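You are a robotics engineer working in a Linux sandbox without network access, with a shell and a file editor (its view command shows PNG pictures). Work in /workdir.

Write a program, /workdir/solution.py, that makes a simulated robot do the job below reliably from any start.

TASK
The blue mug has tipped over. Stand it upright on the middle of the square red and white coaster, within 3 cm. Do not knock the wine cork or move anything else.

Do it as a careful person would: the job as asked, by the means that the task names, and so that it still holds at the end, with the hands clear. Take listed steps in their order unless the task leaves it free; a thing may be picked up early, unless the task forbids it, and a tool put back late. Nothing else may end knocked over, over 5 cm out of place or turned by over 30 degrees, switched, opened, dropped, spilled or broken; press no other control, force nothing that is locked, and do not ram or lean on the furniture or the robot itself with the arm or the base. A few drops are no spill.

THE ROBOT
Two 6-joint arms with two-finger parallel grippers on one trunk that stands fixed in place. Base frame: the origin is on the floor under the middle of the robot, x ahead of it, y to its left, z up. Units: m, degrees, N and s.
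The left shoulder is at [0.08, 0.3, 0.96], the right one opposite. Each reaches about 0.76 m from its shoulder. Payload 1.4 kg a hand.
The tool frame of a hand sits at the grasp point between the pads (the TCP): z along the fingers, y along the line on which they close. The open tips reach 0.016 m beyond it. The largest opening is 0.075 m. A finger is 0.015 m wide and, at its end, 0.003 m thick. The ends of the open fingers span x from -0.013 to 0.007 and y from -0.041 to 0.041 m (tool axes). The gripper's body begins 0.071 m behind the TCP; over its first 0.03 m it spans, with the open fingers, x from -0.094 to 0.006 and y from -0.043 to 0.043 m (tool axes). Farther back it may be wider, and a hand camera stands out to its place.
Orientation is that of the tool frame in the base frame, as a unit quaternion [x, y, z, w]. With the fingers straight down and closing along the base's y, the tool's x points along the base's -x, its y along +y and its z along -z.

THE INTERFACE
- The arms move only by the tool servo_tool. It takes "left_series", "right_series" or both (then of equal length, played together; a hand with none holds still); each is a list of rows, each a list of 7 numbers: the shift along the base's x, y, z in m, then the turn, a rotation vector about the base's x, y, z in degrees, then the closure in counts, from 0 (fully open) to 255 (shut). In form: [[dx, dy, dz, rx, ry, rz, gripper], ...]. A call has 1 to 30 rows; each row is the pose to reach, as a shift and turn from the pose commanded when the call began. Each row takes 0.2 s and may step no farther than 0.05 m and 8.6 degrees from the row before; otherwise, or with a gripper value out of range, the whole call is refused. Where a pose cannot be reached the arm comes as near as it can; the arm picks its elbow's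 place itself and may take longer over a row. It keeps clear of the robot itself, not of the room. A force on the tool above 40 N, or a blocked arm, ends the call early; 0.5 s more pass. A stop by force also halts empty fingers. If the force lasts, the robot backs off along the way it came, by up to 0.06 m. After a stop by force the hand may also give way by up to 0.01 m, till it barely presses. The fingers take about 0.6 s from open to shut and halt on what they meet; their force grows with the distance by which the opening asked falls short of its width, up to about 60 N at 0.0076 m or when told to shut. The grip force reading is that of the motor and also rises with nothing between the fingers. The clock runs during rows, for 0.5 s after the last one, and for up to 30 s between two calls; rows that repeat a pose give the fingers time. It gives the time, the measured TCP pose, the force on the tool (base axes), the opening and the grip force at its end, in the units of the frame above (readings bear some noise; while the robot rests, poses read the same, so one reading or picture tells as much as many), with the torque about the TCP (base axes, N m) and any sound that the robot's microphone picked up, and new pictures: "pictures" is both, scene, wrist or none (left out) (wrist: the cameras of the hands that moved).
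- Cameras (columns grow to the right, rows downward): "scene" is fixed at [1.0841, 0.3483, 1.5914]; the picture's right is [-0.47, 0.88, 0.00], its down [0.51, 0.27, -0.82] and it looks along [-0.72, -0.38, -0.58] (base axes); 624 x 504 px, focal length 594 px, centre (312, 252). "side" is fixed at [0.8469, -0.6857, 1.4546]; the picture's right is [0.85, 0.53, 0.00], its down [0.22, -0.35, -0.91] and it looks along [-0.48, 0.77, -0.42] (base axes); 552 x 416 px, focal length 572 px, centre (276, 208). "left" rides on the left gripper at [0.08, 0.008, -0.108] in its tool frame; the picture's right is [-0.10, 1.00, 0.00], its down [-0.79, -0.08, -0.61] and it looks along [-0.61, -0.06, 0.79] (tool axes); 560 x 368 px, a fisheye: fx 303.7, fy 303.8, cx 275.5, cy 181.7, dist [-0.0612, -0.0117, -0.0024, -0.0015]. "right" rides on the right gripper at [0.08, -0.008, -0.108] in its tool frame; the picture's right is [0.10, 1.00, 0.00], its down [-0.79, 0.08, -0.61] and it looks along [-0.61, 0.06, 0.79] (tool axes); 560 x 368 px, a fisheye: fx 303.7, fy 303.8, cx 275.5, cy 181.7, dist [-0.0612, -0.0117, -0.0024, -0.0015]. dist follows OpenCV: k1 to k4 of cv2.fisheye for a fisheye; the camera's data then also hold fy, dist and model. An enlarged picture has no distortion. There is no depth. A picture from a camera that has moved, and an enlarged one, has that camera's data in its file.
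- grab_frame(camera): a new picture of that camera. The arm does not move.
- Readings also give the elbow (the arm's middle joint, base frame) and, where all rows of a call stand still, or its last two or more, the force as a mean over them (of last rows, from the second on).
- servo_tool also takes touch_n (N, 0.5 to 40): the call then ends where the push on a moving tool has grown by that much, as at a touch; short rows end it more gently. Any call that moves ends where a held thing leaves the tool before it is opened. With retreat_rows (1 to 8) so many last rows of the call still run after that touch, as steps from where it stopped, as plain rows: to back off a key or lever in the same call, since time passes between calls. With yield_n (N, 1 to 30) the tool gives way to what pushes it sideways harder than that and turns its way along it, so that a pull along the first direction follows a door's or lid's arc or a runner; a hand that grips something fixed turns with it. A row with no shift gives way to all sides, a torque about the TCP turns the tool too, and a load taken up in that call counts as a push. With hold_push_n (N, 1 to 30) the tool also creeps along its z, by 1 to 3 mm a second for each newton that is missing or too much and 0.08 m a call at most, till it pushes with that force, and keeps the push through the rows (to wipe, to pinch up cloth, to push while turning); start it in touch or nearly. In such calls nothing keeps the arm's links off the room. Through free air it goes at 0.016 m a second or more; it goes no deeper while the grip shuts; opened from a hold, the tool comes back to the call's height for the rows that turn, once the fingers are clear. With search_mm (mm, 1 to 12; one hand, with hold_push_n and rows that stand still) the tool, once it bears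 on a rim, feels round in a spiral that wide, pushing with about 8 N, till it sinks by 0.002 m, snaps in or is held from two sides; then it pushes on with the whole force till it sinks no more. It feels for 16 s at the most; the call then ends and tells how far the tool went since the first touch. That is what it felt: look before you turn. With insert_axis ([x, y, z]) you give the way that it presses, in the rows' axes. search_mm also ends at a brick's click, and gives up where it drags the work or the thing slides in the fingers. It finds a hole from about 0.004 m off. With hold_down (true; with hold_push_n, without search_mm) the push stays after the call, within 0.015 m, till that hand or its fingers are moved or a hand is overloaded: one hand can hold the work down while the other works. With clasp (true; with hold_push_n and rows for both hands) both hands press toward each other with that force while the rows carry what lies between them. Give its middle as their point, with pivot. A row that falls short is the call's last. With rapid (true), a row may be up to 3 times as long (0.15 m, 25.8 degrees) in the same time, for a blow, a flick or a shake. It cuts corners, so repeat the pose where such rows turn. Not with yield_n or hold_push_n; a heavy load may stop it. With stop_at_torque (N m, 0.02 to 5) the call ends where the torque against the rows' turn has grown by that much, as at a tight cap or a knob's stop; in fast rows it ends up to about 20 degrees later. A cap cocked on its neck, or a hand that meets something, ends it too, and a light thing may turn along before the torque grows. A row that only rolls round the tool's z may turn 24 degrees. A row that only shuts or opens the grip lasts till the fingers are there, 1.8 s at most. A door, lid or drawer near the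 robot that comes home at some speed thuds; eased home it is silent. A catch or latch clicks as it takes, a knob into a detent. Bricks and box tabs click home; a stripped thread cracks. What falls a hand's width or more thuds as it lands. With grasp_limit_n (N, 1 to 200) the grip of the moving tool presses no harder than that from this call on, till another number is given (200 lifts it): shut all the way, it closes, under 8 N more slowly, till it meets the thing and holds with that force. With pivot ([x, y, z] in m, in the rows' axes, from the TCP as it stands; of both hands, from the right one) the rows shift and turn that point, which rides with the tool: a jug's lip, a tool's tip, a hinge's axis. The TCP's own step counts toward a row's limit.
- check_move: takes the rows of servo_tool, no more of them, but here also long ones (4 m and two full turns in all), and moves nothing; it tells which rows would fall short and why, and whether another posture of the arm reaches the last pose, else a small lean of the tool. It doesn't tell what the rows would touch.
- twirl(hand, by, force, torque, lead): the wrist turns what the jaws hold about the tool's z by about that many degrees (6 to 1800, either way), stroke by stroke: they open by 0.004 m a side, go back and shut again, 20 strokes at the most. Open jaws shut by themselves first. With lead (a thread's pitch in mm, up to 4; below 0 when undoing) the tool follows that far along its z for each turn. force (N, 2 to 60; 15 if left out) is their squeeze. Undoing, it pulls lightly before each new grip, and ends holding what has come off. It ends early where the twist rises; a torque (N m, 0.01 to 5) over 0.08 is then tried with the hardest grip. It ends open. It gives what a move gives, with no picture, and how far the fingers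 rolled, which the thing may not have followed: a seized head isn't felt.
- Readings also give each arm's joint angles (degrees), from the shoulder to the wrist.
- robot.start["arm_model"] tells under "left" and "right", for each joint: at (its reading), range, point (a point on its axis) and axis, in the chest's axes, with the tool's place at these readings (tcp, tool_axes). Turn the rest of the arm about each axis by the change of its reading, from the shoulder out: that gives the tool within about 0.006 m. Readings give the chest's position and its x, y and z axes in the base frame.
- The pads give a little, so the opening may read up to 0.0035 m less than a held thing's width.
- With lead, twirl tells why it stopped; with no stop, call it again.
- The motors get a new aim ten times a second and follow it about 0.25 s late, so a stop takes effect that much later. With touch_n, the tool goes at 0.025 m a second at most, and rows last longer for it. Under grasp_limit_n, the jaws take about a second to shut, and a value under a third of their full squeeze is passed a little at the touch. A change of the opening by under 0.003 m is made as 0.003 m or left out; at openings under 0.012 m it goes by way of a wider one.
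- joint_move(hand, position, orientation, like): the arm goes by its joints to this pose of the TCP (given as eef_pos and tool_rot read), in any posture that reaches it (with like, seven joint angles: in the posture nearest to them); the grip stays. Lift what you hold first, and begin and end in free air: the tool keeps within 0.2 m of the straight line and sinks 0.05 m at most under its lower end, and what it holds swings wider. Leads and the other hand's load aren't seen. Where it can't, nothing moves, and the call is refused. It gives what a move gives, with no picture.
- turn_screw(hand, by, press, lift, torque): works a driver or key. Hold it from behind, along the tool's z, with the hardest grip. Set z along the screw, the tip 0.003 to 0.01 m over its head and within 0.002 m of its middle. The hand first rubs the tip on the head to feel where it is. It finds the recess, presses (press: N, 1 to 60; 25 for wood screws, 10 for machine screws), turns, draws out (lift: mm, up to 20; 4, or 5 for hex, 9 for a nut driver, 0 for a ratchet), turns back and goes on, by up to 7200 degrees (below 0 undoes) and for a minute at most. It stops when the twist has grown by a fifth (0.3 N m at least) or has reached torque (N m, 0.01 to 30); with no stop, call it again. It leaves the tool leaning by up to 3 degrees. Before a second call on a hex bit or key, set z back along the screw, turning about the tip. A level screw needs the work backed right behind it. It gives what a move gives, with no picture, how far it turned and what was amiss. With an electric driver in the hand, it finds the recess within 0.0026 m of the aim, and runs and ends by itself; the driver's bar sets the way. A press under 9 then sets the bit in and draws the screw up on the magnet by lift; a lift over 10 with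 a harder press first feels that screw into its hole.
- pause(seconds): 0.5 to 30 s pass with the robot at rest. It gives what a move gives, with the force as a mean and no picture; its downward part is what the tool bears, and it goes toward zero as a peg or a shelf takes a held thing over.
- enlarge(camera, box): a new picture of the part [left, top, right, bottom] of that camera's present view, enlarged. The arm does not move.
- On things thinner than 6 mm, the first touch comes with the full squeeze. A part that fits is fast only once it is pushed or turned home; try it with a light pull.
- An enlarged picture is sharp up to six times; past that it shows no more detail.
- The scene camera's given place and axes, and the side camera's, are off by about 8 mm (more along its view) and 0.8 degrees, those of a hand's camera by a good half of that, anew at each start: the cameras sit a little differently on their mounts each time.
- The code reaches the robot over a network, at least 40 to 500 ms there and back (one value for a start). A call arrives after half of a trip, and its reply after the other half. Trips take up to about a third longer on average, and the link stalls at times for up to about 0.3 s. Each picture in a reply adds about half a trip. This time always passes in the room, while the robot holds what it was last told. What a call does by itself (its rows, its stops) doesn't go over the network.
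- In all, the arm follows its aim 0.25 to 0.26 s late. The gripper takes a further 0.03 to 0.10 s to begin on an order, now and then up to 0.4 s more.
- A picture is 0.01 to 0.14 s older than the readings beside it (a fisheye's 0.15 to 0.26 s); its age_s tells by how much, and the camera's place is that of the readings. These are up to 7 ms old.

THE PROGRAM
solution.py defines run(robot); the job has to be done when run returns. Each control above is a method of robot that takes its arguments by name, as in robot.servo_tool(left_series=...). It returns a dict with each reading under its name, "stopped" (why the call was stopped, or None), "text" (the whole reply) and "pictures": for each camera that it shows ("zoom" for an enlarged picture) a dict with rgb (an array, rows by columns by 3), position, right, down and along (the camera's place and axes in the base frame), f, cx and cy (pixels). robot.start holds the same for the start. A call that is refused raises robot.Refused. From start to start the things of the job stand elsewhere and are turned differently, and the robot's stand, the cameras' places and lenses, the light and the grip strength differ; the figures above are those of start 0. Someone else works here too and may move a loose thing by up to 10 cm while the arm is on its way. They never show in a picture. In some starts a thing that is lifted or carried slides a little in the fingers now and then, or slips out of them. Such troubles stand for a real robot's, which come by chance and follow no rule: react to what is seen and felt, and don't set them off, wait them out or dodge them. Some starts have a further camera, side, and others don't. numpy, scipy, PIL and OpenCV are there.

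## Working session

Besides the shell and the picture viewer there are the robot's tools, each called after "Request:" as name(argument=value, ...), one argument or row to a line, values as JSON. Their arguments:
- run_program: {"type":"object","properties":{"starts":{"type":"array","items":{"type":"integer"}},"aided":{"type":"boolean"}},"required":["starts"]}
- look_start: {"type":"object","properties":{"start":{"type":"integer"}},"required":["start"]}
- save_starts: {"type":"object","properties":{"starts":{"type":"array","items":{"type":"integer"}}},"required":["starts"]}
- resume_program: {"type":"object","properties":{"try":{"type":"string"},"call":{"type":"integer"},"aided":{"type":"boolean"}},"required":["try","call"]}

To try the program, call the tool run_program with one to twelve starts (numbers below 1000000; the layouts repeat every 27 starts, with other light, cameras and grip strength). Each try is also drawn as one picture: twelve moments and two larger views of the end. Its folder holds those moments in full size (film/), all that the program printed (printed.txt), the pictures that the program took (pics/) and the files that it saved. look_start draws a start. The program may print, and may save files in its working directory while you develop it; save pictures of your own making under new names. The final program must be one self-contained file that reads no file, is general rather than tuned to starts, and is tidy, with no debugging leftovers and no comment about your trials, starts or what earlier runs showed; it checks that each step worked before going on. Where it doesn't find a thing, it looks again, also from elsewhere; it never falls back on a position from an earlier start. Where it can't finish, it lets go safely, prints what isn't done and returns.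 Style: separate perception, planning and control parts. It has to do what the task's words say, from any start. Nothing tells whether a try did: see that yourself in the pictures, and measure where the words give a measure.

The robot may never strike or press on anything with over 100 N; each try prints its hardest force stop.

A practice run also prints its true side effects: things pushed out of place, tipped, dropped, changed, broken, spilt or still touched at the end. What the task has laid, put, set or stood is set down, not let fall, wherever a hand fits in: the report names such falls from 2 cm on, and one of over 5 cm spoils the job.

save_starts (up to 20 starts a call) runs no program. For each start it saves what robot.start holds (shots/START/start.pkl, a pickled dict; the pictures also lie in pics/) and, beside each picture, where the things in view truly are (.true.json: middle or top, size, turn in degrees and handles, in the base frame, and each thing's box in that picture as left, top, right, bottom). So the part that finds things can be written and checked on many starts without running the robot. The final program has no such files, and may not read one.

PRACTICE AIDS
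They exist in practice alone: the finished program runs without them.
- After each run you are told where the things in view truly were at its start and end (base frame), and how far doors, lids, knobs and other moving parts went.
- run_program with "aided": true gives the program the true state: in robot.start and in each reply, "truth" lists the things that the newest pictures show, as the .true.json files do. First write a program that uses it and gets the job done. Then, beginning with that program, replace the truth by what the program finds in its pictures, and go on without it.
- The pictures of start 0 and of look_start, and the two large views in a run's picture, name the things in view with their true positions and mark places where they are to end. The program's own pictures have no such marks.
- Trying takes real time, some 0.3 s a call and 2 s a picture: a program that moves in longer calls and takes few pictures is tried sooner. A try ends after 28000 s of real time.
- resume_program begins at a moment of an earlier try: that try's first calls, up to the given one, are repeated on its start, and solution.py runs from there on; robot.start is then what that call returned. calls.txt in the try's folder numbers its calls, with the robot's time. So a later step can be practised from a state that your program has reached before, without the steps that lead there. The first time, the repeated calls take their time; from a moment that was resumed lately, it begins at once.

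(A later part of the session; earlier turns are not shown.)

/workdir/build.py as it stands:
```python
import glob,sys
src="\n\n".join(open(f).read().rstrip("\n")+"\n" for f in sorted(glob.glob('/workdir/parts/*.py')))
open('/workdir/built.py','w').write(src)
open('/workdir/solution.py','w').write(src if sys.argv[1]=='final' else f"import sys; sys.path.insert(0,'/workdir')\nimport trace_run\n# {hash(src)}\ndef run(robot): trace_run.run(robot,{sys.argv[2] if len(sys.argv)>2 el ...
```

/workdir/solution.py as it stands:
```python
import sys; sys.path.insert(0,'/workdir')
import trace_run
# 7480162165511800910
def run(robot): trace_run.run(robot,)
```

```bash
cd /workdir && cat parts/4_control.py parts/5_task.py; cat dev.py
```

```text
# ======================================================================
# Control
# ======================================================================

class Arm:
    """Drives one arm along joint paths, making up for its friction and its sag.

    The bias is what the hand's camera has shown the tool's reading to be off by.
    """
    DEAD_BAND = np.radians([0.15, 0.5, 0.5, 0.35, 0.25, 0.3])
    ROW_TIME, ROW_TURN = 0.2, np.radians(6.0)

    def __init__(self, robot, hand):
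        self.robot, self.hand = robot, hand
        self.kin = Kinematics(robot.start, hand)
        self.reply = robot.start
        self.closure = 0
        self.bias = np.zeros(6)
        self.rebase()

    @property
    def reading(self):
        R = Rotation.from_quat(self.reply[self.hand + "_tool_rot"]).as_matrix()
        return pose(R, self.reply[self.hand + "_eef_pos"])

    @property
    def tool(self):
        return nudged(self.reading, self.bias)

    @property
    def q(self):
        return self.kin.inverse(self.tool)[0]

    @property
    def opening(self):
        return self.reply[self.hand + "_opening"]

    def calibrate(self, view):
        """Take over the correction that a view of this hand's camera has been given."""
        self.bias = change_between(self.reading, view.pose @ np.linalg.inv(view.read) @ self.reading)

    def rebase(self):
        """Take the arm's present place for the one that is commanded."""
        self.aim = self.reading
        self.drag = np.zeros(6)

    def send(self, aims):
        """One call through these commanded poses; False if it was stopped."""
        rows = [[float(v) for v in (*(T[:3, 3] - self.aim[:3, 3]),
                                    *np.degrees(to_rotvec(T[:3, :3] @ self.aim[:3, :3].T)))]
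                + [self.closure] for T in aims]
        self.reply = self.robot.servo_tool(**{self.hand + "_series": rows}, pictures="none")
        self.aim = aims[-1]
        if self.reply["stopped"]:
            self.rebase()
        return not self.reply["stopped"]

    def rows_to(self, start, end, speed):
        distance, angle = gap(start, end)
        count = int(np.ceil(max(distance / (speed * self.ROW_TIME), angle / self.ROW_TURN, 1e-6)))
        return list(between(start, end, np.arange(1, count + 1) / count))

    def pace(self, path, speed):
        """The joint path cut into steps of one row each."""
        tools = self.kin.forward(path)
        steps = np.array([gap(A, B) for A, B in zip(tools, tools[1:])])
        rows = np.maximum(steps[:, 0] / (speed * self.ROW_TIME), steps[:, 1] / self.ROW_TURN)
        rows = np.maximum(rows, np.abs(np.diff(path, axis=0)).max(1) / self.ROW_TURN) / 0.8
        clock = np.concatenate([[0], np.cumsum(rows + 1e-6)])
        ticks = np.linspace(0, clock[-1], int(np.ceil(clock[-1])) + 1)[1:]
        return np.column_stack([np.interp(ticks, clock, joint) for joint in path.T])

    def follow(self, path, speed, stride=20):
        """Follow a joint path, measuring the sag anew after each stride of rows."""
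        steps = self.pace(np.vstack([self.q, path]), speed)
        for part in np.array_split(steps, int(np.ceil(len(steps) / stride))):
            last = self.q
            sag = self.kin.inverse(self.aim)[0] - last - self.drag
            aims = [self.aim]
            for q in part:
                self.drag = np.clip(self.drag + 2 * (q - last), -self.DEAD_BAND, self.DEAD_BAND)
                command = np.clip(q + sag + self.drag, self.kin.low + 0.02, self.kin.high - 0.02)
                aims += self.rows_to(aims[-1], self.kin.forward(command), min(1.5 * speed, 0.24))
                last = q
            for first in range(1, len(aims), 30):
                if not self.send(aims[first:first + 30]):
                    return False
        return True

    def move_line(self, target, speed, tolerance=None, tries=3):
        """Move the tool straight to a pose; with a tolerance, correct what is left over."""
        for _ in range(tries):
            line = between(self.tool, target, np.linspace(0, 1, 9)[1:])
            if not self.follow(self.kin.inverse(line)[0], speed):
                return False
            distance, angle = gap(self.tool, target)
            if tolerance is None or (distance < tolerance and angle < np.radians(2.5)):
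                break
        return True

    def preset_opening(self, opening):
        """Have the fingers take this opening with the next move."""
        self.closure = int(round(255 * (1 - opening / MAX_OPENING)))

    def set_opening(self, opening):
        self.preset_opening(opening)
        return self.send([self.aim] * 3)

    def lower_until_borne(self, expected):
        """Lower the tool in short steps until it stops following; True if it did."""
        if not self.move_line(shifted(self.tool, -UP * max(expected - 0.010, 0.003)), 0.04):
            return False
        top, sent, step = self.tool[2, 3], 0.0, 0.008
        while top - self.tool[2, 3] < 0.045:
            if not self.send(self.rows_to(self.aim, shifted(self.aim, -UP * step), 0.025)):
                return False
            sent += step
            if sent - (top - self.tool[2, 3]) > 0.011:
                return True
        return False
# ======================================================================
# The job
# ======================================================================

ATTEMPTS = 8
SEARCH_TARGETS = [(0.55, 0.1), (0.5, 0.3), (0.55, -0.15), (0.72, 0.15), (0.42, 0.0)]
LOAD_SAG = 0.012
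LEAST_DEPTH = 0.014
WALL_OPENINGS = 0.0015, 0.018


class Job:
    """Looks, picks the mug up, rights it, sets it on the coaster and looks again, until it stands there."""

    def __init__(self, robot):
        self.arms = {hand: Arm(robot, hand) for hand in HANDS}
        self.eyes = Eyes(robot)
        self.layout = None
        self.arm = None
        self.grip = None

    def do(self):
        """Gives what isn't done, or None when the job is."""
        places = self.eyes.first_glance()
        for arm in self.arms.values():
            arm.move_line(shifted(arm.tool, UP * 0.07), 0.15)
        for attempt in range(ATTEMPTS + 1):
            if not self.survey(places):
                return "the mug and the coaster could not both be found"
            places = [mug_middle(self.layout.mug)[:2], self.layout.coaster]
            fault = self.fault()
            if fault is None or attempt == ATTEMPTS:
                return fault
            pinch = plan_pinch({hand: arm.kin for hand, arm in self.arms.items()}, self.layout)
            if pinch is None:
                return fault + ", and neither hand can reach its rim"
            self.arm = self.arms[pinch.hand]
            if self.reach(pinch) and self.pick_up(pinch):
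                self.carry(pinch)
            self.let_go()

    def fault(self):
        mug = self.layout.mug
        if mug_tilt(mug) > np.radians(8):
            return "the mug does not stand upright"
        if off_centre(mug, self.layout.coaster) > 0.025:
            return "the mug stands, but not on the middle of the coaster"
        return None

    def survey(self, places):
        """Raise both hands and look, toward the given places first; True if enough was seen."""
        found = False
        for target in ([np.mean(places, axis=0)] if places else []) + SEARCH_TARGETS:
            posts = self.layout.posts + mug_posts(self.layout.mug) if self.layout else []
            for arm in self.arms.values():
                end = lookout(arm.kin, target)
                if np.abs(end - arm.q).max() > np.radians(8):
                    arm.preset_opening(MAX_OPENING)
                    arm.follow(plan_transit(arm.kin, arm.q, end, MAX_OPENING, posts)[0], 0.2)
                    arm.bias = np.zeros(6)
            layout = self.eyes.survey()
            if layout:
                self.layout, found = layout, True
                if layout.corks and layout.bottles or self.fault() is None:
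                    break
        return found

    def mug_has_moved(self, views):
        mug, seen = self.layout.mug, find_mug(views)
        if seen is None or np.subtract(*support(views, [seen, mug])) < 0.15:
            return False
        if np.linalg.norm(mug_middle(seen) - mug_middle(mug)) < 0.008 and abs(seen[:3, 2] @ mug[:3, 2]) > 0.98:
            return False
        self.layout.mug = seen
        return True

    def sight(self):
        """Find the hand's true place by the resting mug; False if the mug isn't where it was."""
        views = self.eyes.watch(self.arm.hand)
        if self.mug_has_moved(views):
            return False
        own = self.eyes.own_view(self.arm)
        mug = fit_mug(self.layout.mug, KNOWN, views, own)
        if not shows_mug(own, mug):
            return False
        self.arm.calibrate(own)
        self.layout.mug = mug
        return True

    def reach(self, pinch):
        """Bring the open fingers astride the mug's wall; True if they are."""
        arm, layout = self.arm, self.layout
        look, before, astride = approach_poses(layout.mug, pinch.grip)
        path, clear = plan_transit(arm.kin, arm.q, arm.kin.inverse(look)[0], ENTRY_OPENING,
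                                   layout.posts + mug_posts(layout.mug))
        if not clear:
            return False
        arm.preset_opening(ENTRY_OPENING)
        for part in (path[1:22], path[22:34]):
            if not arm.follow(part, 0.15) or self.mug_has_moved(self.eyes.watch(arm.hand)):
                return False
        if not (arm.follow(path[34:], 0.1) and self.sight()):
            return False
        for target in (before, astride):
            for _ in range(3):
                if not (arm.move_line(target, 0.05, 0.003, tries=2) and self.sight()):
                    return False
                if gap(arm.tool, target)[0] < 0.005:
                    break
            if gap(arm.tool, target)[0] > 0.010:
                return False
        return True

    def track(self):
        """Measure the held mug and the hand anew; gives the watching views, or None if the mug is gone."""
        arm = self.arm
        views = self.eyes.watch(arm.hand)
        mug, own = find_held_mug(arm.tool @ np.linalg.inv(self.grip), views, self.eyes.own_view(arm))
        if arm.opening < WALL_OPENINGS[0] or not shows_mug(own, mug):
            return None
        arm.calibrate(own)
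        self.layout.mug, self.grip = mug, np.linalg.inv(mug) @ arm.tool
        return views

    def pick_up(self, pinch):
        """Shut the fingers and lift; True if the mug hangs in a sound pinch."""
        arm = self.arm
        self.grip = pinch.grip
        if not (arm.set_opening(0.0) and WALL_OPENINGS[0] < arm.opening < WALL_OPENINGS[1]):
            return False
        rise = CARRY_HEIGHT + LOAD_SAG
        for _ in range(4):
            if not arm.move_line(shifted(arm.tool, UP * rise), 0.06) or self.track() is None:
                return False
            if pinch_depth(self.grip) < LEAST_DEPTH:
                return False
            rise = CARRY_HEIGHT - mug_height(self.layout.mug)
            if rise < 0.008:
                return True
        return False

    def convey(self, way):
        """Take the mug along a way, or until something has moved; False if the hold doesn't last."""
        arm, layout = self.arm, self.layout
        for part in strides(way):
            if not arm.follow(arm.kin.inverse(part @ self.grip)[0], 0.09):
                return False
            views = self.track()
            if views is None:
                return False
            if mug_tilt(part[-1]) < np.radians(10) and mug_height(part[-1]) < CARRY_HEIGHT + 0.005:
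                if pinch_depth(self.grip) < LEAST_DEPTH:
                    return False
                if layout.refresh(views):
                    break
        return True

    def carry(self, pinch):
        """Right the mug and bring it over the coaster, as far as the hold and the arm allow."""
        kin, layout = self.arm.kin, self.layout
        if mug_tilt(layout.mug) > np.radians(20) or not pinch.reaches_goal:
            way = plan_righting(kin, self.grip, layout)
            if way is None or not self.convey(way):
                return
        for _ in range(6):
            if off_centre(layout.mug, layout.coaster) < 0.019 and mug_tilt(layout.mug) < np.radians(4):
                return
            way = plan_delivery(kin, self.grip, layout)
            if way is None or not self.convey(way):
                return

    def set_down(self):
        """Lower what is held until the counter bears it."""
        arm = self.arm
        for _ in range(3):
            if arm.opening < WALL_OPENINGS[0]:
                return
            arm.lower_until_borne(mug_height(arm.tool @ np.linalg.inv(self.grip)))
            if self.track() is None or mug_height(self.layout.mug) < 0.007:
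                return

    def let_go(self):
        """Set the mug down if it is held, open, and draw the fingers out of its mouth."""
        arm = self.arm
        if arm is None:
            return
        if self.grip is not None:
            self.set_down()
            arm.set_opening(RELEASE_OPENING)
        mug = self.layout.mug
        tips = np.linalg.inv(mug) @ arm.tool
        if np.hypot(*tips[:2, 3]) < 0.07 and pinch_depth(tips) > -0.02:
            arm.move_line(shifted(arm.tool, mug[:3, 2] * (min(pinch_depth(tips), 0.04) + 0.025)), 0.06)
        if mug_tilt(mug) > np.radians(45):
            arm.move_line(shifted(arm.tool, UP * 0.04), 0.08)
        self.arm = self.grip = None


def run(robot):
    job = Job(robot)
    try:
        undone = job.do()
    except robot.Refused as refusal:
        undone = f"the robot refused a call ({refusal})"
    finally:
        job.let_go()
    print("The mug stands on the middle of the coaster." if undone is None else f"Not done: {undone}.")
"""development helpers"""
import json,glob,pickle,sys,os
import numpy as np
np.set_printoptions(precision=4,suppress=True,linewidth=170)
def load(parts):
    g={}
    import types
    m=types.ModuleType('sol');sys.modules['sol']=m
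    for f in sorted(glob.glob('/workdir/parts/*.py')):
        if os.path.basename(f)[0] in parts: exec(compile(open(f).read(),f,'exec'),m.__dict__)
    return m
def truth(s):
    T={}
    for f in glob.glob(f'/workdir/shots/{s}/pics/*.true.json'):
        for t in json.load(open(f))['things']: T[t['name']]=t
    return T
def start(s): return pickle.load(open(f'/workdir/shots/{s}/start.pkl','rb'))
def true_mug(t):
    from scipy.optimize import least_squares
    from scipy.spatial.transform import Rotation as Rot
    c=np.array(t['centre']);h=np.array(t['handles'][0])-c;best=None
    def res(e):
        R=Rot.from_euler('ZYX',e).as_matrix()
        return np.r_[(R@[0.0538,0,0.008]-h)/0.0007,(np.degrees(np.arccos(np.clip(R[2,2],-1,1)))-t['tilt'])/0.4,np.degrees(e[0]-np.radians(t['yaw']))/0.4,(np.abs(R[2])@[0.116,0.078,0.095]-t['foot_top_z'][1]+t['foot_top_z'][0])/0.001]
    p=-np.arcsin(np.clip(h[2]/0.0544,-1,1))
    for r in(1,-1):
        o=least_squares(res,[np.radians(t['yaw']),p*.9,r*np.radians(max(t['tilt'],1))*.9])
        if best is None or o.cost<best.cost:best=o
    R=Rot.from_euler('ZYX',best.x).as_matrix();T=np.eye(4);T[:3,:3]=R;T[:3,3]=c-R@[0.019,0,0.0475];return T
def true_posts(T,o=None):
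    if o is None:o=np.array(T['wooden board']['centre'][:2])-[0.57,-0.37]
    c=T['wine cork']['centre']
    return [(0.754+o[0],0.07+o[1],0.038,1.12),(0.754+o[0],0.07+o[1],0.016,1.2),(c[0],c[1],0.011,0.938)]
```

```bash
cd /workdir && python3 build.py trace && cat solution.py
```

```text
import sys; sys.path.insert(0,'/workdir')
import trace_run
# 7524184371702392996
def run(robot): trace_run.run(robot,)
```

Request:
run_program(
  starts=[0,2,4],
  aided=true,
)

```text
start 0: the program ran to its end; ended at 65 s after 98 calls; force stops 0; side effects: none; picture: runs/010_start0/film.png
truly, at the start (base frame, m): mug middle [0.618, -0.093, 0.931], turned -8.0 degrees; coaster middle [0.473, 0.121, 0.901], turned 43.0 degrees; wine cork middle [0.588, 0.265, 0.919], turned 58.0 degrees; lemon middle [0.562, -0.31, 0.95], turned -112.0 degrees; wooden board middle [0.57, -0.37, 0.911], turned -90.0 degrees; lime middle [0.577, -0.45, 0.945], turned -62.0 degrees; serving drawer middle [0.626, -0.185, 0.761], slid to 0.0 (shut 0.0, open 0.4); bar drawer middle [0.626, 0.5, 0.762], slid to 0.0 (shut 0.0, open 0.4); wooden spoon middle [0.702, 0.35, 0.908], turned 92.0 degrees
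truly, at the end (base frame, m): mug middle [0.486, 0.122, 0.949], turned 0.0 degrees; coaster middle [0.473, 0.121, 0.901], turned 43.0 degrees; wine cork middle [0.588, 0.265, 0.919], turned 58.0 degrees; lemon middle [0.562, -0.31, 0.95], turned -112.0 degrees; wooden board middle [0.57, -0.37, 0.911], turned -90.0 degrees
truly, parts that move: serving drawer slides from 0 (shut) to 400 (open) mm: 0 at the start, 0 to 0 on the way, 0 at the end; bar drawer slides from 0 (shut) to 400 (open) mm: 0 at the start, 0 to 0 on the way, 0 at the end
   !! MOVED mug [0.618, -0.093, 0.931] -8.0 89 -> [0.623, -0.094, 0.933] -8.0 90 call 38 tcp [0.6263, -0.0585, 0.9632]
The mug stands on the middle of the coaster.
RESULT axis [-6, 1] worst 13 tilt 0 surveys 2

start 2: the program ran to its end; ended at 134 s after 159 calls; force stops 0; side effects: none; picture: runs/010_start2/film.png
truly, at the start (base frame, m): mug middle [0.618, -0.043, 0.931], turned -8.0 degrees; coaster middle [0.476, 0.375, 0.901], turned 36.0 degrees; wine cork middle [0.646, 0.389, 0.919], turned 89.0 degrees; lemon middle [0.562, -0.26, 0.95], turned -112.0 degrees; wooden board middle [0.57, -0.32, 0.911], turned -90.0 degrees; lime middle [0.577, -0.4, 0.945], turned -62.0 degrees; serving drawer middle [0.626, -0.135, 0.761], slid to 0.0 (shut 0.0, open 0.4); wooden spoon middle [0.702, 0.4, 0.908], turned 92.0 degrees; bar drawer middle [0.626, 0.55, 0.762], slid to 0.0 (shut 0.0, open 0.4)
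truly, at the end (base frame, m): mug middle [0.48, 0.385, 0.949], turned 85.0 degrees; coaster middle [0.476, 0.375, 0.901], turned 36.0 degrees; wine cork middle [0.646, 0.389, 0.919], turned 89.0 degrees; lemon middle [0.562, -0.26, 0.95], turned -112.0 degrees
truly, parts that move: serving drawer slides from 0 (shut) to 400 (open) mm: 0 at the start, 0 to 0 on the way, 0 at the end; bar drawer slides from 0 (shut) to 400 (open) mm: 0 at the start, 0 to 0 on the way, 0 at the end; corkscrew worm turns from 0 (shut) to 90 (open) degrees: -0 at the start, -0 to -0 on the way, -0 at the end; corkscrew lever turns from 0 (shut) to 130 (open) degrees: 0 at the start, 0 to 0 on the way, 0 at the end
   convey failed t0 #75 true [467, 61] h5 tilt11 err [1, 3, 3] [4, 7, 2] cerr [0, -1] bias [2, 1, -7, 2, 1, -3] open 3.3/56N room 218/177 depth -3
   !! MOVED mug [0.481, 0.064, 0.947] 9.0 0 -> [0.486, 0.08, 0.95] 21.0 3 call 119 tcp [0.436, 0.0476, 0.9881]
The mug stands on the middle of the coaster.
RESULT axis [2, -9] worst 11 tilt 0 surveys 3

start 4: the program ran to its end; ended at 72 s after 92 calls; force stops 0; side effects: none; picture: runs/010_start4/film.png
truly, at the start (base frame, m): mug middle [0.568, -0.093, 0.931], turned -8.0 degrees; coaster middle [0.5, 0.08, 0.901], turned -25.0 degrees; wine cork middle [0.415, 0.194, 0.919], turned -121.0 degrees; lemon middle [0.512, -0.31, 0.95], turned -112.0 degrees; wooden board middle [0.52, -0.37, 0.911], turned -90.0 degrees; lime middle [0.527, -0.45, 0.945], turned -62.0 degrees; serving drawer middle [0.576, -0.185, 0.761], slid to 0.0 (shut 0.0, open 0.4); wooden spoon middle [0.652, 0.35, 0.908], turned 92.0 degrees; bar drawer middle [0.576, 0.5, 0.762], slid to 0.0 (shut 0.0, open 0.4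)
truly, at the end (base frame, m): mug middle [0.518, 0.072, 0.949], turned -26.0 degrees; coaster middle [0.5, 0.08, 0.901], turned -25.0 degrees; wine cork middle [0.415, 0.194, 0.919], turned -121.0 degrees; lemon middle [0.512, -0.31, 0.95], turned -112.0 degrees; wooden board middle [0.52, -0.37, 0.911], turned -90.0 degrees; red wine bottle middle [0.704, 0.07, 1.049], turned -102.0 degrees; lime middle [0.527, -0.45, 0.945], turned -62.0 degrees
truly, parts that move: serving drawer slides from 0 (shut) to 400 (open) mm: 0 at the start, 0 to 0 on the way, 0 at the end; bar drawer slides from 0 (shut) to 400 (open) mm: 0 at the start, 0 to 0 on the way, 0 at the end; corkscrew worm turns from 0 (shut) to 90 (open) degrees: -0 at the start, -0 to -0 on the way, -0 at the end; corkscrew lever turns from 0 (shut) to 130 (open) degrees: 0 at the start, 0 to 0 on the way, 0 at the end
   !! MOVED mug [0.569, -0.093, 0.931] -9.0 89 -> [0.585, -0.098, 0.934] -3.0 89 call 37 tcp [0.5791, -0.0744, 0.978]
The mug stands on the middle of the coaster.
RESULT axis [1, 0] worst 20 tilt 0 surveys 2
```

```bash
cd /workdir && for s in 0 2 4; do echo == $s; cat runs/010_start$s/trace.txt; done
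```

```text
== 0
survey True t0 #8 true [594, -138] h1 tilt89 err [-1, 0, -1] [0, 0, 0] cerr [-3, -3]
    steady ['scene', 'side', 'left', 'right'] corks [[580, 260]] true [588, 265] bottles [[2, 2]]
pinch ('left', np.float64(0.15), np.True_, [-12, -32, 79], 'lean', np.float64(40.0))
sight True t0 #22 true [594, -138] h1 tilt89 err [-1, 0, -1] [0, 0, 0] cerr [-3, -3] bias [-14, -6, 10, -1, 0, -1] open 48.0/0N room 61/123
sight True t0 #27 true [594, -138] h1 tilt89 err [-1, 0, -1] [0, 0, 0] cerr [-3, -3] bias [-18, -3, 11, 0, -1, -1] open 48.0/0N room 52/123
sight True t0 #32 true [594, -138] h1 tilt89 err [-1, 0, -1] [0, 0, 0] cerr [-3, -3] bias [-18, -3, 10, 0, -1, -1] open 48.0/0N room 51/123
sight True t0 #37 true [594, -138] h1 tilt89 err [-2, 0, -1] [0, 0, 0] cerr [-3, -3] bias [-20, 0, 10, 0, 0, 0] open 48.0/0N room 64/123
reach True t0 #37 true [594, -138] h1 tilt89 err [-2, 0, -1] [0, 0, 0] cerr [-3, -3] bias [-20, 0, 10, 0, 0, 0] open 48.0/0N room 64/123
track views t0 #43 true [596, -138] h1 tilt88 err [-1, 1, -1] [1, 0, 3] cerr [-3, -3] bias [-17, -1, 8, 0, 0, 0] open 8.1/60N room 62/122 depth 26
track views t0 #48 true [595, -137] h19 tilt88 err [-2, 0, -1] [0, 0, 3] cerr [-3, -3] bias [-17, -1, 7, 0, 0, 0] open 7.9/60N room 61/122 depth 26
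track views t0 #53 true [595, -137] h28 tilt88 err [-2, 0, -2] [0, 0, 2] cerr [-3, -3] bias [-17, -1, 6, 0, 0, 0] open 7.9/60N room 62/122 depth 26
pick_up True t0 #53 true [595, -137] h28 tilt88 err [-2, 0, -2] [0, 0, 2] cerr [-3, -3] bias [-17, -1, 6, 0, 0, 0] open 7.9/60N room 62/122 depth 26
track views t0 #58 true [549, -110] h30 tilt58 err [-1, 0, -1] [-1, 0, 1] cerr [-3, -3] bias [-12, -1, 7, 0, -1, 1] open 7.9/60N room 105/133 depth 25
track views t0 #63 true [501, -80] h34 tilt31 err [-1, -2, 3] [1, 7, 5] cerr [-3, -3] bias [-10, -3, 10, -1, -2, 1] open 7.9/60N room 176/176 depth 25
track views t0 #68 true [444, -37] h23 tilt0 err [-1, -1, 0] [-1, 0, 0] cerr [-3, -3] bias [-11, -7, 11, 0, -3, 0] open 7.9/60N room 275/230 depth 25
convey True t0 #68 true [444, -37] h23 tilt0 err [-1, -1, 0] [-1, 0, 0] cerr [-3, -3] bias [-11, -7, 11, 0, -3, 0] open 7.9/60N room 275/230 depth 25
track views t0 #73 true [449, 14] h24 tilt0 err [-1, -3, 0] [1, 0, 0] cerr [-3, -3] bias [-13, -8, 12, 0, -4, 0] open 7.9/60N room 257/201 depth 25
track views t0 #78 true [458, 69] h26 tilt0 err [-1, -3, 2] [0, 1, -1] cerr [-3, -3] bias [-12, -8, 14, 0, -3, 0] open 7.9/60N room 239/181 depth 24
track views t0 #83 true [468, 122] h23 tilt1 err [-2, -3, 2] [0, 1, 0] cerr [-3, -3] bias [-12, -7, 14, 0, -3, 0] open 7.9/60N room 208/139 depth 24
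convey True t0 #83 true [468, 122] h23 tilt1 err [-2, -3, 2] [0, 1, 0] cerr [-3, -3] bias [-12, -7, 14, 0, -3, 0] open 7.9/60N room 208/139 depth 24
carry None t0 #83 true [468, 122] h23 tilt1 err [-2, -3, 2] [0, 1, 0] cerr [-3, -3] bias [-12, -7, 14, 0, -3, 0] open 7.9/60N room 208/139 depth 24
track views t0 #91 true [468, 121] h1 tilt2 err [-1, -2, 3] [1, 1, 0] cerr [-3, -3] bias [-12, -7, 16, 0, -2, 0] open 7.9/60N room 203/136 depth 24
set_down None t0 #91 true [468, 121] h1 tilt2 err [-1, -2, 3] [1, 1, 0] cerr [-3, -3] bias [-12, -7, 16, 0, -2, 0] open 7.9/60N room 203/136 depth 24
let_go None t61 #93 true [467, 122] h1 tilt0 err [-2, -2, 4] [0, -1, -1] cerr [-3, -3]
survey True t0 #98 true [467, 122] h1 tilt0 err [-2, -2, 2] [1, 0, 0] cerr [-1, -3]
    steady ['scene', 'side', 'left', 'right'] corks [[580, 260]] true [588, 265] bottles [[-6, -2]]
let_go None t0 #98 true [467, 122] h1 tilt0 err [-2, -2, 2] [1, 0, 0] cerr [-1, -3]
== 2
survey True t0 #8 true [594, -88] h1 tilt89 err [0, 6, -2] [0, 1, 1] cerr [0, -1]
    steady ['scene', 'side', 'left', 'right'] corks [[644, 388]] true [646, 389] bottles [[2, 0]]
pinch ('left', np.float64(0.21), np.True_, [-13, -32, 79], 'lean', np.float64(40.0))
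sight True t0 #21 true [594, -88] h1 tilt89 err [0, 6, -1] [0, 1, 1] cerr [0, -1] bias [17, 1, 0, 1, -1, 1] open 48.1/0N room 33/123
sight True t0 #27 true [594, -88] h1 tilt89 err [0, 6, -1] [0, 1, 1] cerr [0, -1] bias [19, 5, -1, 0, -1, 1] open 48.1/0N room 44/123
sight True t0 #33 true [594, -88] h1 tilt89 err [0, 6, -1] [0, 1, 1] cerr [0, -1] bias [20, 5, -3, 0, 0, 1] open 48.1/0N room 45/123
sight True t0 #39 true [594, -88] h1 tilt89 err [0, 6, -1] [0, 1, 1] cerr [0, -1] bias [20, 5, -5, 0, 0, 0] open 48.1/0N room 57/123
sight True t0 #44 true [594, -88] h1 tilt89 err [0, 6, -1] [0, 1, 1] cerr [0, -1] bias [20, 5, -5, 0, 0, -1] open 48.1/0N room 57/123
reach True t0 #44 true [594, -88] h1 tilt89 err [0, 6, -1] [0, 1, 1] cerr [0, -1] bias [20, 5, -5, 0, 0, -1] open 48.1/0N room 57/123
track views t0 #50 true [594, -87] h2 tilt86 err [0, 6, -1] [0, 1, 1] cerr [0, -1] bias [21, 3, -7, 0, 0, -1] open 6.7/57N room 55/124 depth 28
track views t0 #55 true [590, -86] h7 tilt86 err [0, 7, -1] [0, 1, 2] cerr [0, -1] bias [21, 3, -8, 0, 0, -1] open 6.7/57N room 55/126 depth 29
track views t0 #60 true [591, -86] h28 tilt85 err [0, 7, -1] [0, 1, 2] cerr [0, -1] bias [21, 3, -8, 1, 0, -1] open 6.7/57N room 54/125 depth 28
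pick_up True t0 #60 true [591, -86] h28 tilt85 err [0, 7, -1] [0, 1, 2] cerr [0, -1] bias [21, 3, -8, 1, 0, -1] open 6.7/57N room 54/125 depth 28
track views t0 #65 true [555, -48] h1 tilt47 err [2, 7, 0] [-1, 0, -3] cerr [0, -1] bias [15, 2, -9, 1, 1, -2] open 4.1/57N room 91/121 depth -1
track views t0 #70 true [498, 11] h15 tilt31 err [1, 4, 0] [0, 0, -1] cerr [0, -1] bias [7, 0, -7, 1, 1, -3] open 3.7/57N room 145/145 depth -2
track views t0 #75 true [467, 61] h5 tilt11 err [1, 3, 3] [4, 7, 2] cerr [0, -1] bias [2, 1, -7, 2, 1, -3] open 3.3/56N room 218/177 depth -3
convey False t0 #75 true [467, 61] h5 tilt11 err [1, 3, 3] [4, 7, 2] cerr [0, -1] bias [2, 1, -7, 2, 1, -3] open 3.3/56N room 218/177 depth -3
carry None t0 #75 true [467, 61] h5 tilt11 err [1, 3, 3] [4, 7, 2] cerr [0, -1] bias [2, 1, -7, 2, 1, -3] open 3.3/56N room 218/177 depth -3
track views t0 #83 true [470, 58] h-3 tilt10 err [1, 4, 4] [6, 8, 2] cerr [0, -1] bias [2, 0, -6, 2, 1, -3] open 3.7/57N room 221/175 depth -4
set_down None t0 #83 true [470, 58] h-3 tilt10 err [1, 4, 4] [6, 8, 2] cerr [0, -1] bias [2, 0, -6, 2, 1, -3] open 3.7/57N room 221/175 depth -4
let_go None t73 #85 true [462, 61] h0 tilt0 err [7, 9, 6] [-4, 8, 0] cerr [0, -1]
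survey True t0 #90 true [462, 61] h0 tilt0 err [1, 5, 2] [0, 0, -1] cerr [0, -1]
    steady ['scene', 'side', 'left', 'right'] corks [[644, 388]] true [646, 389] bottles [[2, -4]]
pinch ('left', np.float64(0.01), np.True_, [-30, -16, 81], 'lean', np.float64(30.0))
sight True t0 #103 true [462, 61] h0 tilt0 err [1, 5, 2] [0, 0, -1] cerr [0, -1] bias [-3, 0, -3, 2, 1, 0] open 47.7/0N room 233/182
sight True t0 #108 true [462, 61] h0 tilt0 err [1, 5, 2] [0, 0, -1] cerr [0, -1] bias [-2, -1, -6, 2, 1, 0] open 47.7/0N room 229/182
sight True t0 #113 true [462, 61] h0 tilt0 err [1, 5, 2] [0, 0, -1] cerr [0, -1] bias [-1, -2, -6, 3, 2, 0] open 47.7/0N room 229/182
sight True t0 #118 true [462, 61] h0 tilt0 err [1, 5, 2] [0, 0, -1] cerr [0, -1] bias [-1, -1, -6, 3, 1, 0] open 47.7/0N room 230/182
reach True t0 #118 true [462, 61] h0 tilt0 err [1, 5, 2] [0, 0, -1] cerr [0, -1] bias [-1, -1, -6, 3, 1, 0] open 47.7/0N room 230/182
track views t0 #124 true [463, 73] h24 tilt1 err [0, 5, 1] [1, 0, 0] cerr [0, -1] bias [-1, -1, -5, 3, 2, 0] open 6.7/57N room 237/182 depth 26
pick_up True t0 #124 true [463, 73] h24 tilt1 err [0, 5, 1] [1, 0, 0] cerr [0, -1] bias [-1, -1, -5, 3, 2, 0] open 6.7/57N room 237/182 depth 26
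track views t0 #129 true [473, 140] h12 tilt4 err [0, 3, 1] [0, 0, 2] cerr [0, -1] bias [-1, -5, -5, 2, 2, 0] open 6.3/57N room 212/191 depth 22
track views t0 #134 true [477, 217] h22 tilt1 err [0, 4, 2] [0, 0, 1] cerr [0, -1] bias [2, -8, -4, 2, 1, 0] open 6.3/57N room 195/160 depth 22
track views t0 #139 true [475, 291] h27 tilt1 err [0, 2, 1] [1, -1, 2] cerr [0, -1] bias [0, -11, 1, 2, 0, 0] open 6.3/56N room 211/137 depth 18
track views t0 #144 true [480, 366] h21 tilt0 err [-1, 1, 2] [0, 0, 2] cerr [0, -1] bias [7, -11, -5, 1, 3, 0] open 6.3/57N room 159/121 depth 23
convey True t0 #144 true [480, 366] h21 tilt0 err [-1, 1, 2] [0, 0, 2] cerr [0, -1] bias [7, -11, -5, 1, 3, 0] open 6.3/57N room 159/121 depth 23
carry None t0 #144 true [480, 366] h21 tilt0 err [-1, 1, 2] [0, 0, 2] cerr [0, -1] bias [7, -11, -5, 1, 3, 0] open 6.3/57N room 159/121 depth 23
track views t0 #151 true [477, 366] h1 tilt0 err [-1, 1, 2] [-2, 0, 1] cerr [0, -1] bias [8, -10, -5, 0, 3, 0] open 6.3/56N room 149/122 depth 25
set_down None t0 #151 true [477, 366] h1 tilt0 err [-1, 1, 2] [-2, 0, 1] cerr [0, -1] bias [8, -10, -5, 0, 3, 0] open 6.3/56N room 149/122 depth 25
let_go None t126 #153 true [478, 366] h1 tilt0 err [-2, 1, 3] [-1, 0, 1] cerr [0, -1]
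survey True t0 #159 true [478, 366] h1 tilt0 err [0, 2, 2] [0, 0, -3] cerr [0, -1]
    steady ['scene', 'side', 'left', 'right'] corks [[644, 384]] true [646, 389] bottles [[2, 0]]
let_go None t0 #159 true [478, 366] h1 tilt0 err [0, 2, 2] [0, 0, -3] cerr [0, -1]
== 4
survey True t0 #8 true [544, -138] h1 tilt89 err [0, -2, -1] [0, 0, -1] cerr [0, -4]
    steady ['scene', 'side', 'left', 'right'] corks [[420, 192], [788, -140]] true [415, 194] bottles [[0, -10]]
pinch ('left', np.float64(0.84), np.True_, [3, -35, 77], 'lean', np.float64(50.0))
sight True t0 #21 true [544, -138] h1 tilt89 err [0, -2, -1] [0, 0, -1] cerr [0, -4] bias [-9, 2, -5, -1, 1, 0] open 48.1/0N room 48/123
sight True t0 #26 true [544, -138] h1 tilt89 err [0, -2, -1] [0, 0, -1] cerr [0, -4] bias [-8, 6, -4, -1, 1, 0] open 48.1/0N room 40/123
sight True t0 #31 true [544, -138] h1 tilt89 err [0, -2, -1] [0, 0, -1] cerr [0, -4] bias [-8, 6, -4, -1, 1, 0] open 48.1/0N room 40/123
sight True t0 #36 true [544, -137] h1 tilt89 err [-1, -2, -1] [0, -1, -1] cerr [0, -4] bias [-8, 8, -5, 0, 1, 0] open 48.1/0N room 54/122
reach True t0 #36 true [544, -137] h1 tilt89 err [-1, -2, -1] [0, -1, -1] cerr [0, -4] bias [-8, 8, -5, 0, 1, 0] open 48.1/0N room 54/122
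track views t0 #42 true [561, -142] h1 tilt86 err [-1, -3, 0] [0, 0, 1] cerr [0, -4] bias [-7, 7, -7, -1, 1, 0] open 8.6/59N room 62/114 depth 25
track views t0 #47 true [557, -139] h9 tilt85 err [-1, -3, -1] [1, -1, -1] cerr [0, -4] bias [-7, 7, -8, -1, 2, -1] open 8.6/59N room 63/114 depth 26
track views t0 #52 true [558, -139] h27 tilt85 err [-1, -3, -1] [1, -1, -1] cerr [0, -4] bias [-7, 6, -8, -1, 1, -1] open 8.6/59N room 62/114 depth 26
pick_up True t0 #52 true [558, -139] h27 tilt85 err [-1, -3, -1] [1, -1, -1] cerr [0, -4] bias [-7, 6, -8, -1, 1, -1] open 8.6/59N room 62/114 depth 26
track views t0 #57 true [511, -109] h27 tilt58 err [0, -4, 1] [0, -1, 0] cerr [0, -4] bias [-7, 8, -5, -2, 2, -1] open 8.6/59N room 95/128 depth 26
track views t0 #62 true [470, -80] h32 tilt29 err [0, -3, 1] [0, 0, 0] cerr [0, -4] bias [-8, 10, -4, -1, 2, -1] open 8.6/59N room 152/165 depth 24
track views t0 #67 true [438, -41] h21 tilt2 err [0, -4, 0] [0, 0, 0] cerr [0, -4] bias [-8, 11, -3, 0, 3, -1] open 8.6/60N room 183/189 depth 24
convey True t0 #67 true [438, -41] h21 tilt2 err [0, -4, 0] [0, 0, 0] cerr [0, -4] bias [-8, 11, -3, 0, 3, -1] open 8.6/60N room 183/189 depth 24
track views t0 #72 true [468, 16] h25 tilt1 err [-1, -4, 2] [1, 2, 0] cerr [0, -4] bias [-12, 6, -2, 1, 3, -2] open 8.6/59N room 151/138 depth 25
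convey True t0 #72 true [468, 16] h25 tilt1 err [-1, -4, 2] [1, 2, 0] cerr [0, -4] bias [-12, 6, -2, 1, 3, -2] open 8.6/59N room 151/138 depth 25
track views t0 #77 true [496, 83] h23 tilt1 err [1, -4, 2] [1, 1, -1] cerr [0, -4] bias [-12, 4, -1, 1, 3, -2] open 8.6/59N room 113/90 depth 24
convey True t0 #77 true [496, 83] h23 tilt1 err [1, -4, 2] [1, 1, -1] cerr [0, -4] bias [-12, 4, -1, 1, 3, -2] open 8.6/59N room 113/90 depth 24
carry None t0 #77 true [496, 83] h23 tilt1 err [1, -4, 2] [1, 1, -1] cerr [0, -4] bias [-12, 4, -1, 1, 3, -2] open 8.6/59N room 113/90 depth 24
track views t0 #85 true [501, 81] h0 tilt4 err [2, -3, 3] [1, 1, -2] cerr [0, -4] bias [-11, 4, -1, 2, 3, -2] open 8.6/59N room 94/90 depth 25
set_down None t0 #85 true [501, 81] h0 tilt4 err [2, -3, 3] [1, 1, -2] cerr [0, -4] bias [-11, 4, -1, 2, 3, -2] open 8.6/59N room 94/90 depth 25
let_go None t68 #87 true [501, 80] h1 tilt0 err [-1, -1, 4] [1, -3, -2] cerr [0, -4]
survey True t0 #92 true [501, 80] h1 tilt0 err [1, -3, 2] [1, 1, -2] cerr [0, -4]
    steady ['scene', 'side', 'left', 'right'] corks [[420, 196]] true [415, 194] bottles [[0, -10]]
let_go None t0 #92 true [501, 80] h1 tilt0 err [1, -3, 2] [1, 1, -2] cerr [0, -4]
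```

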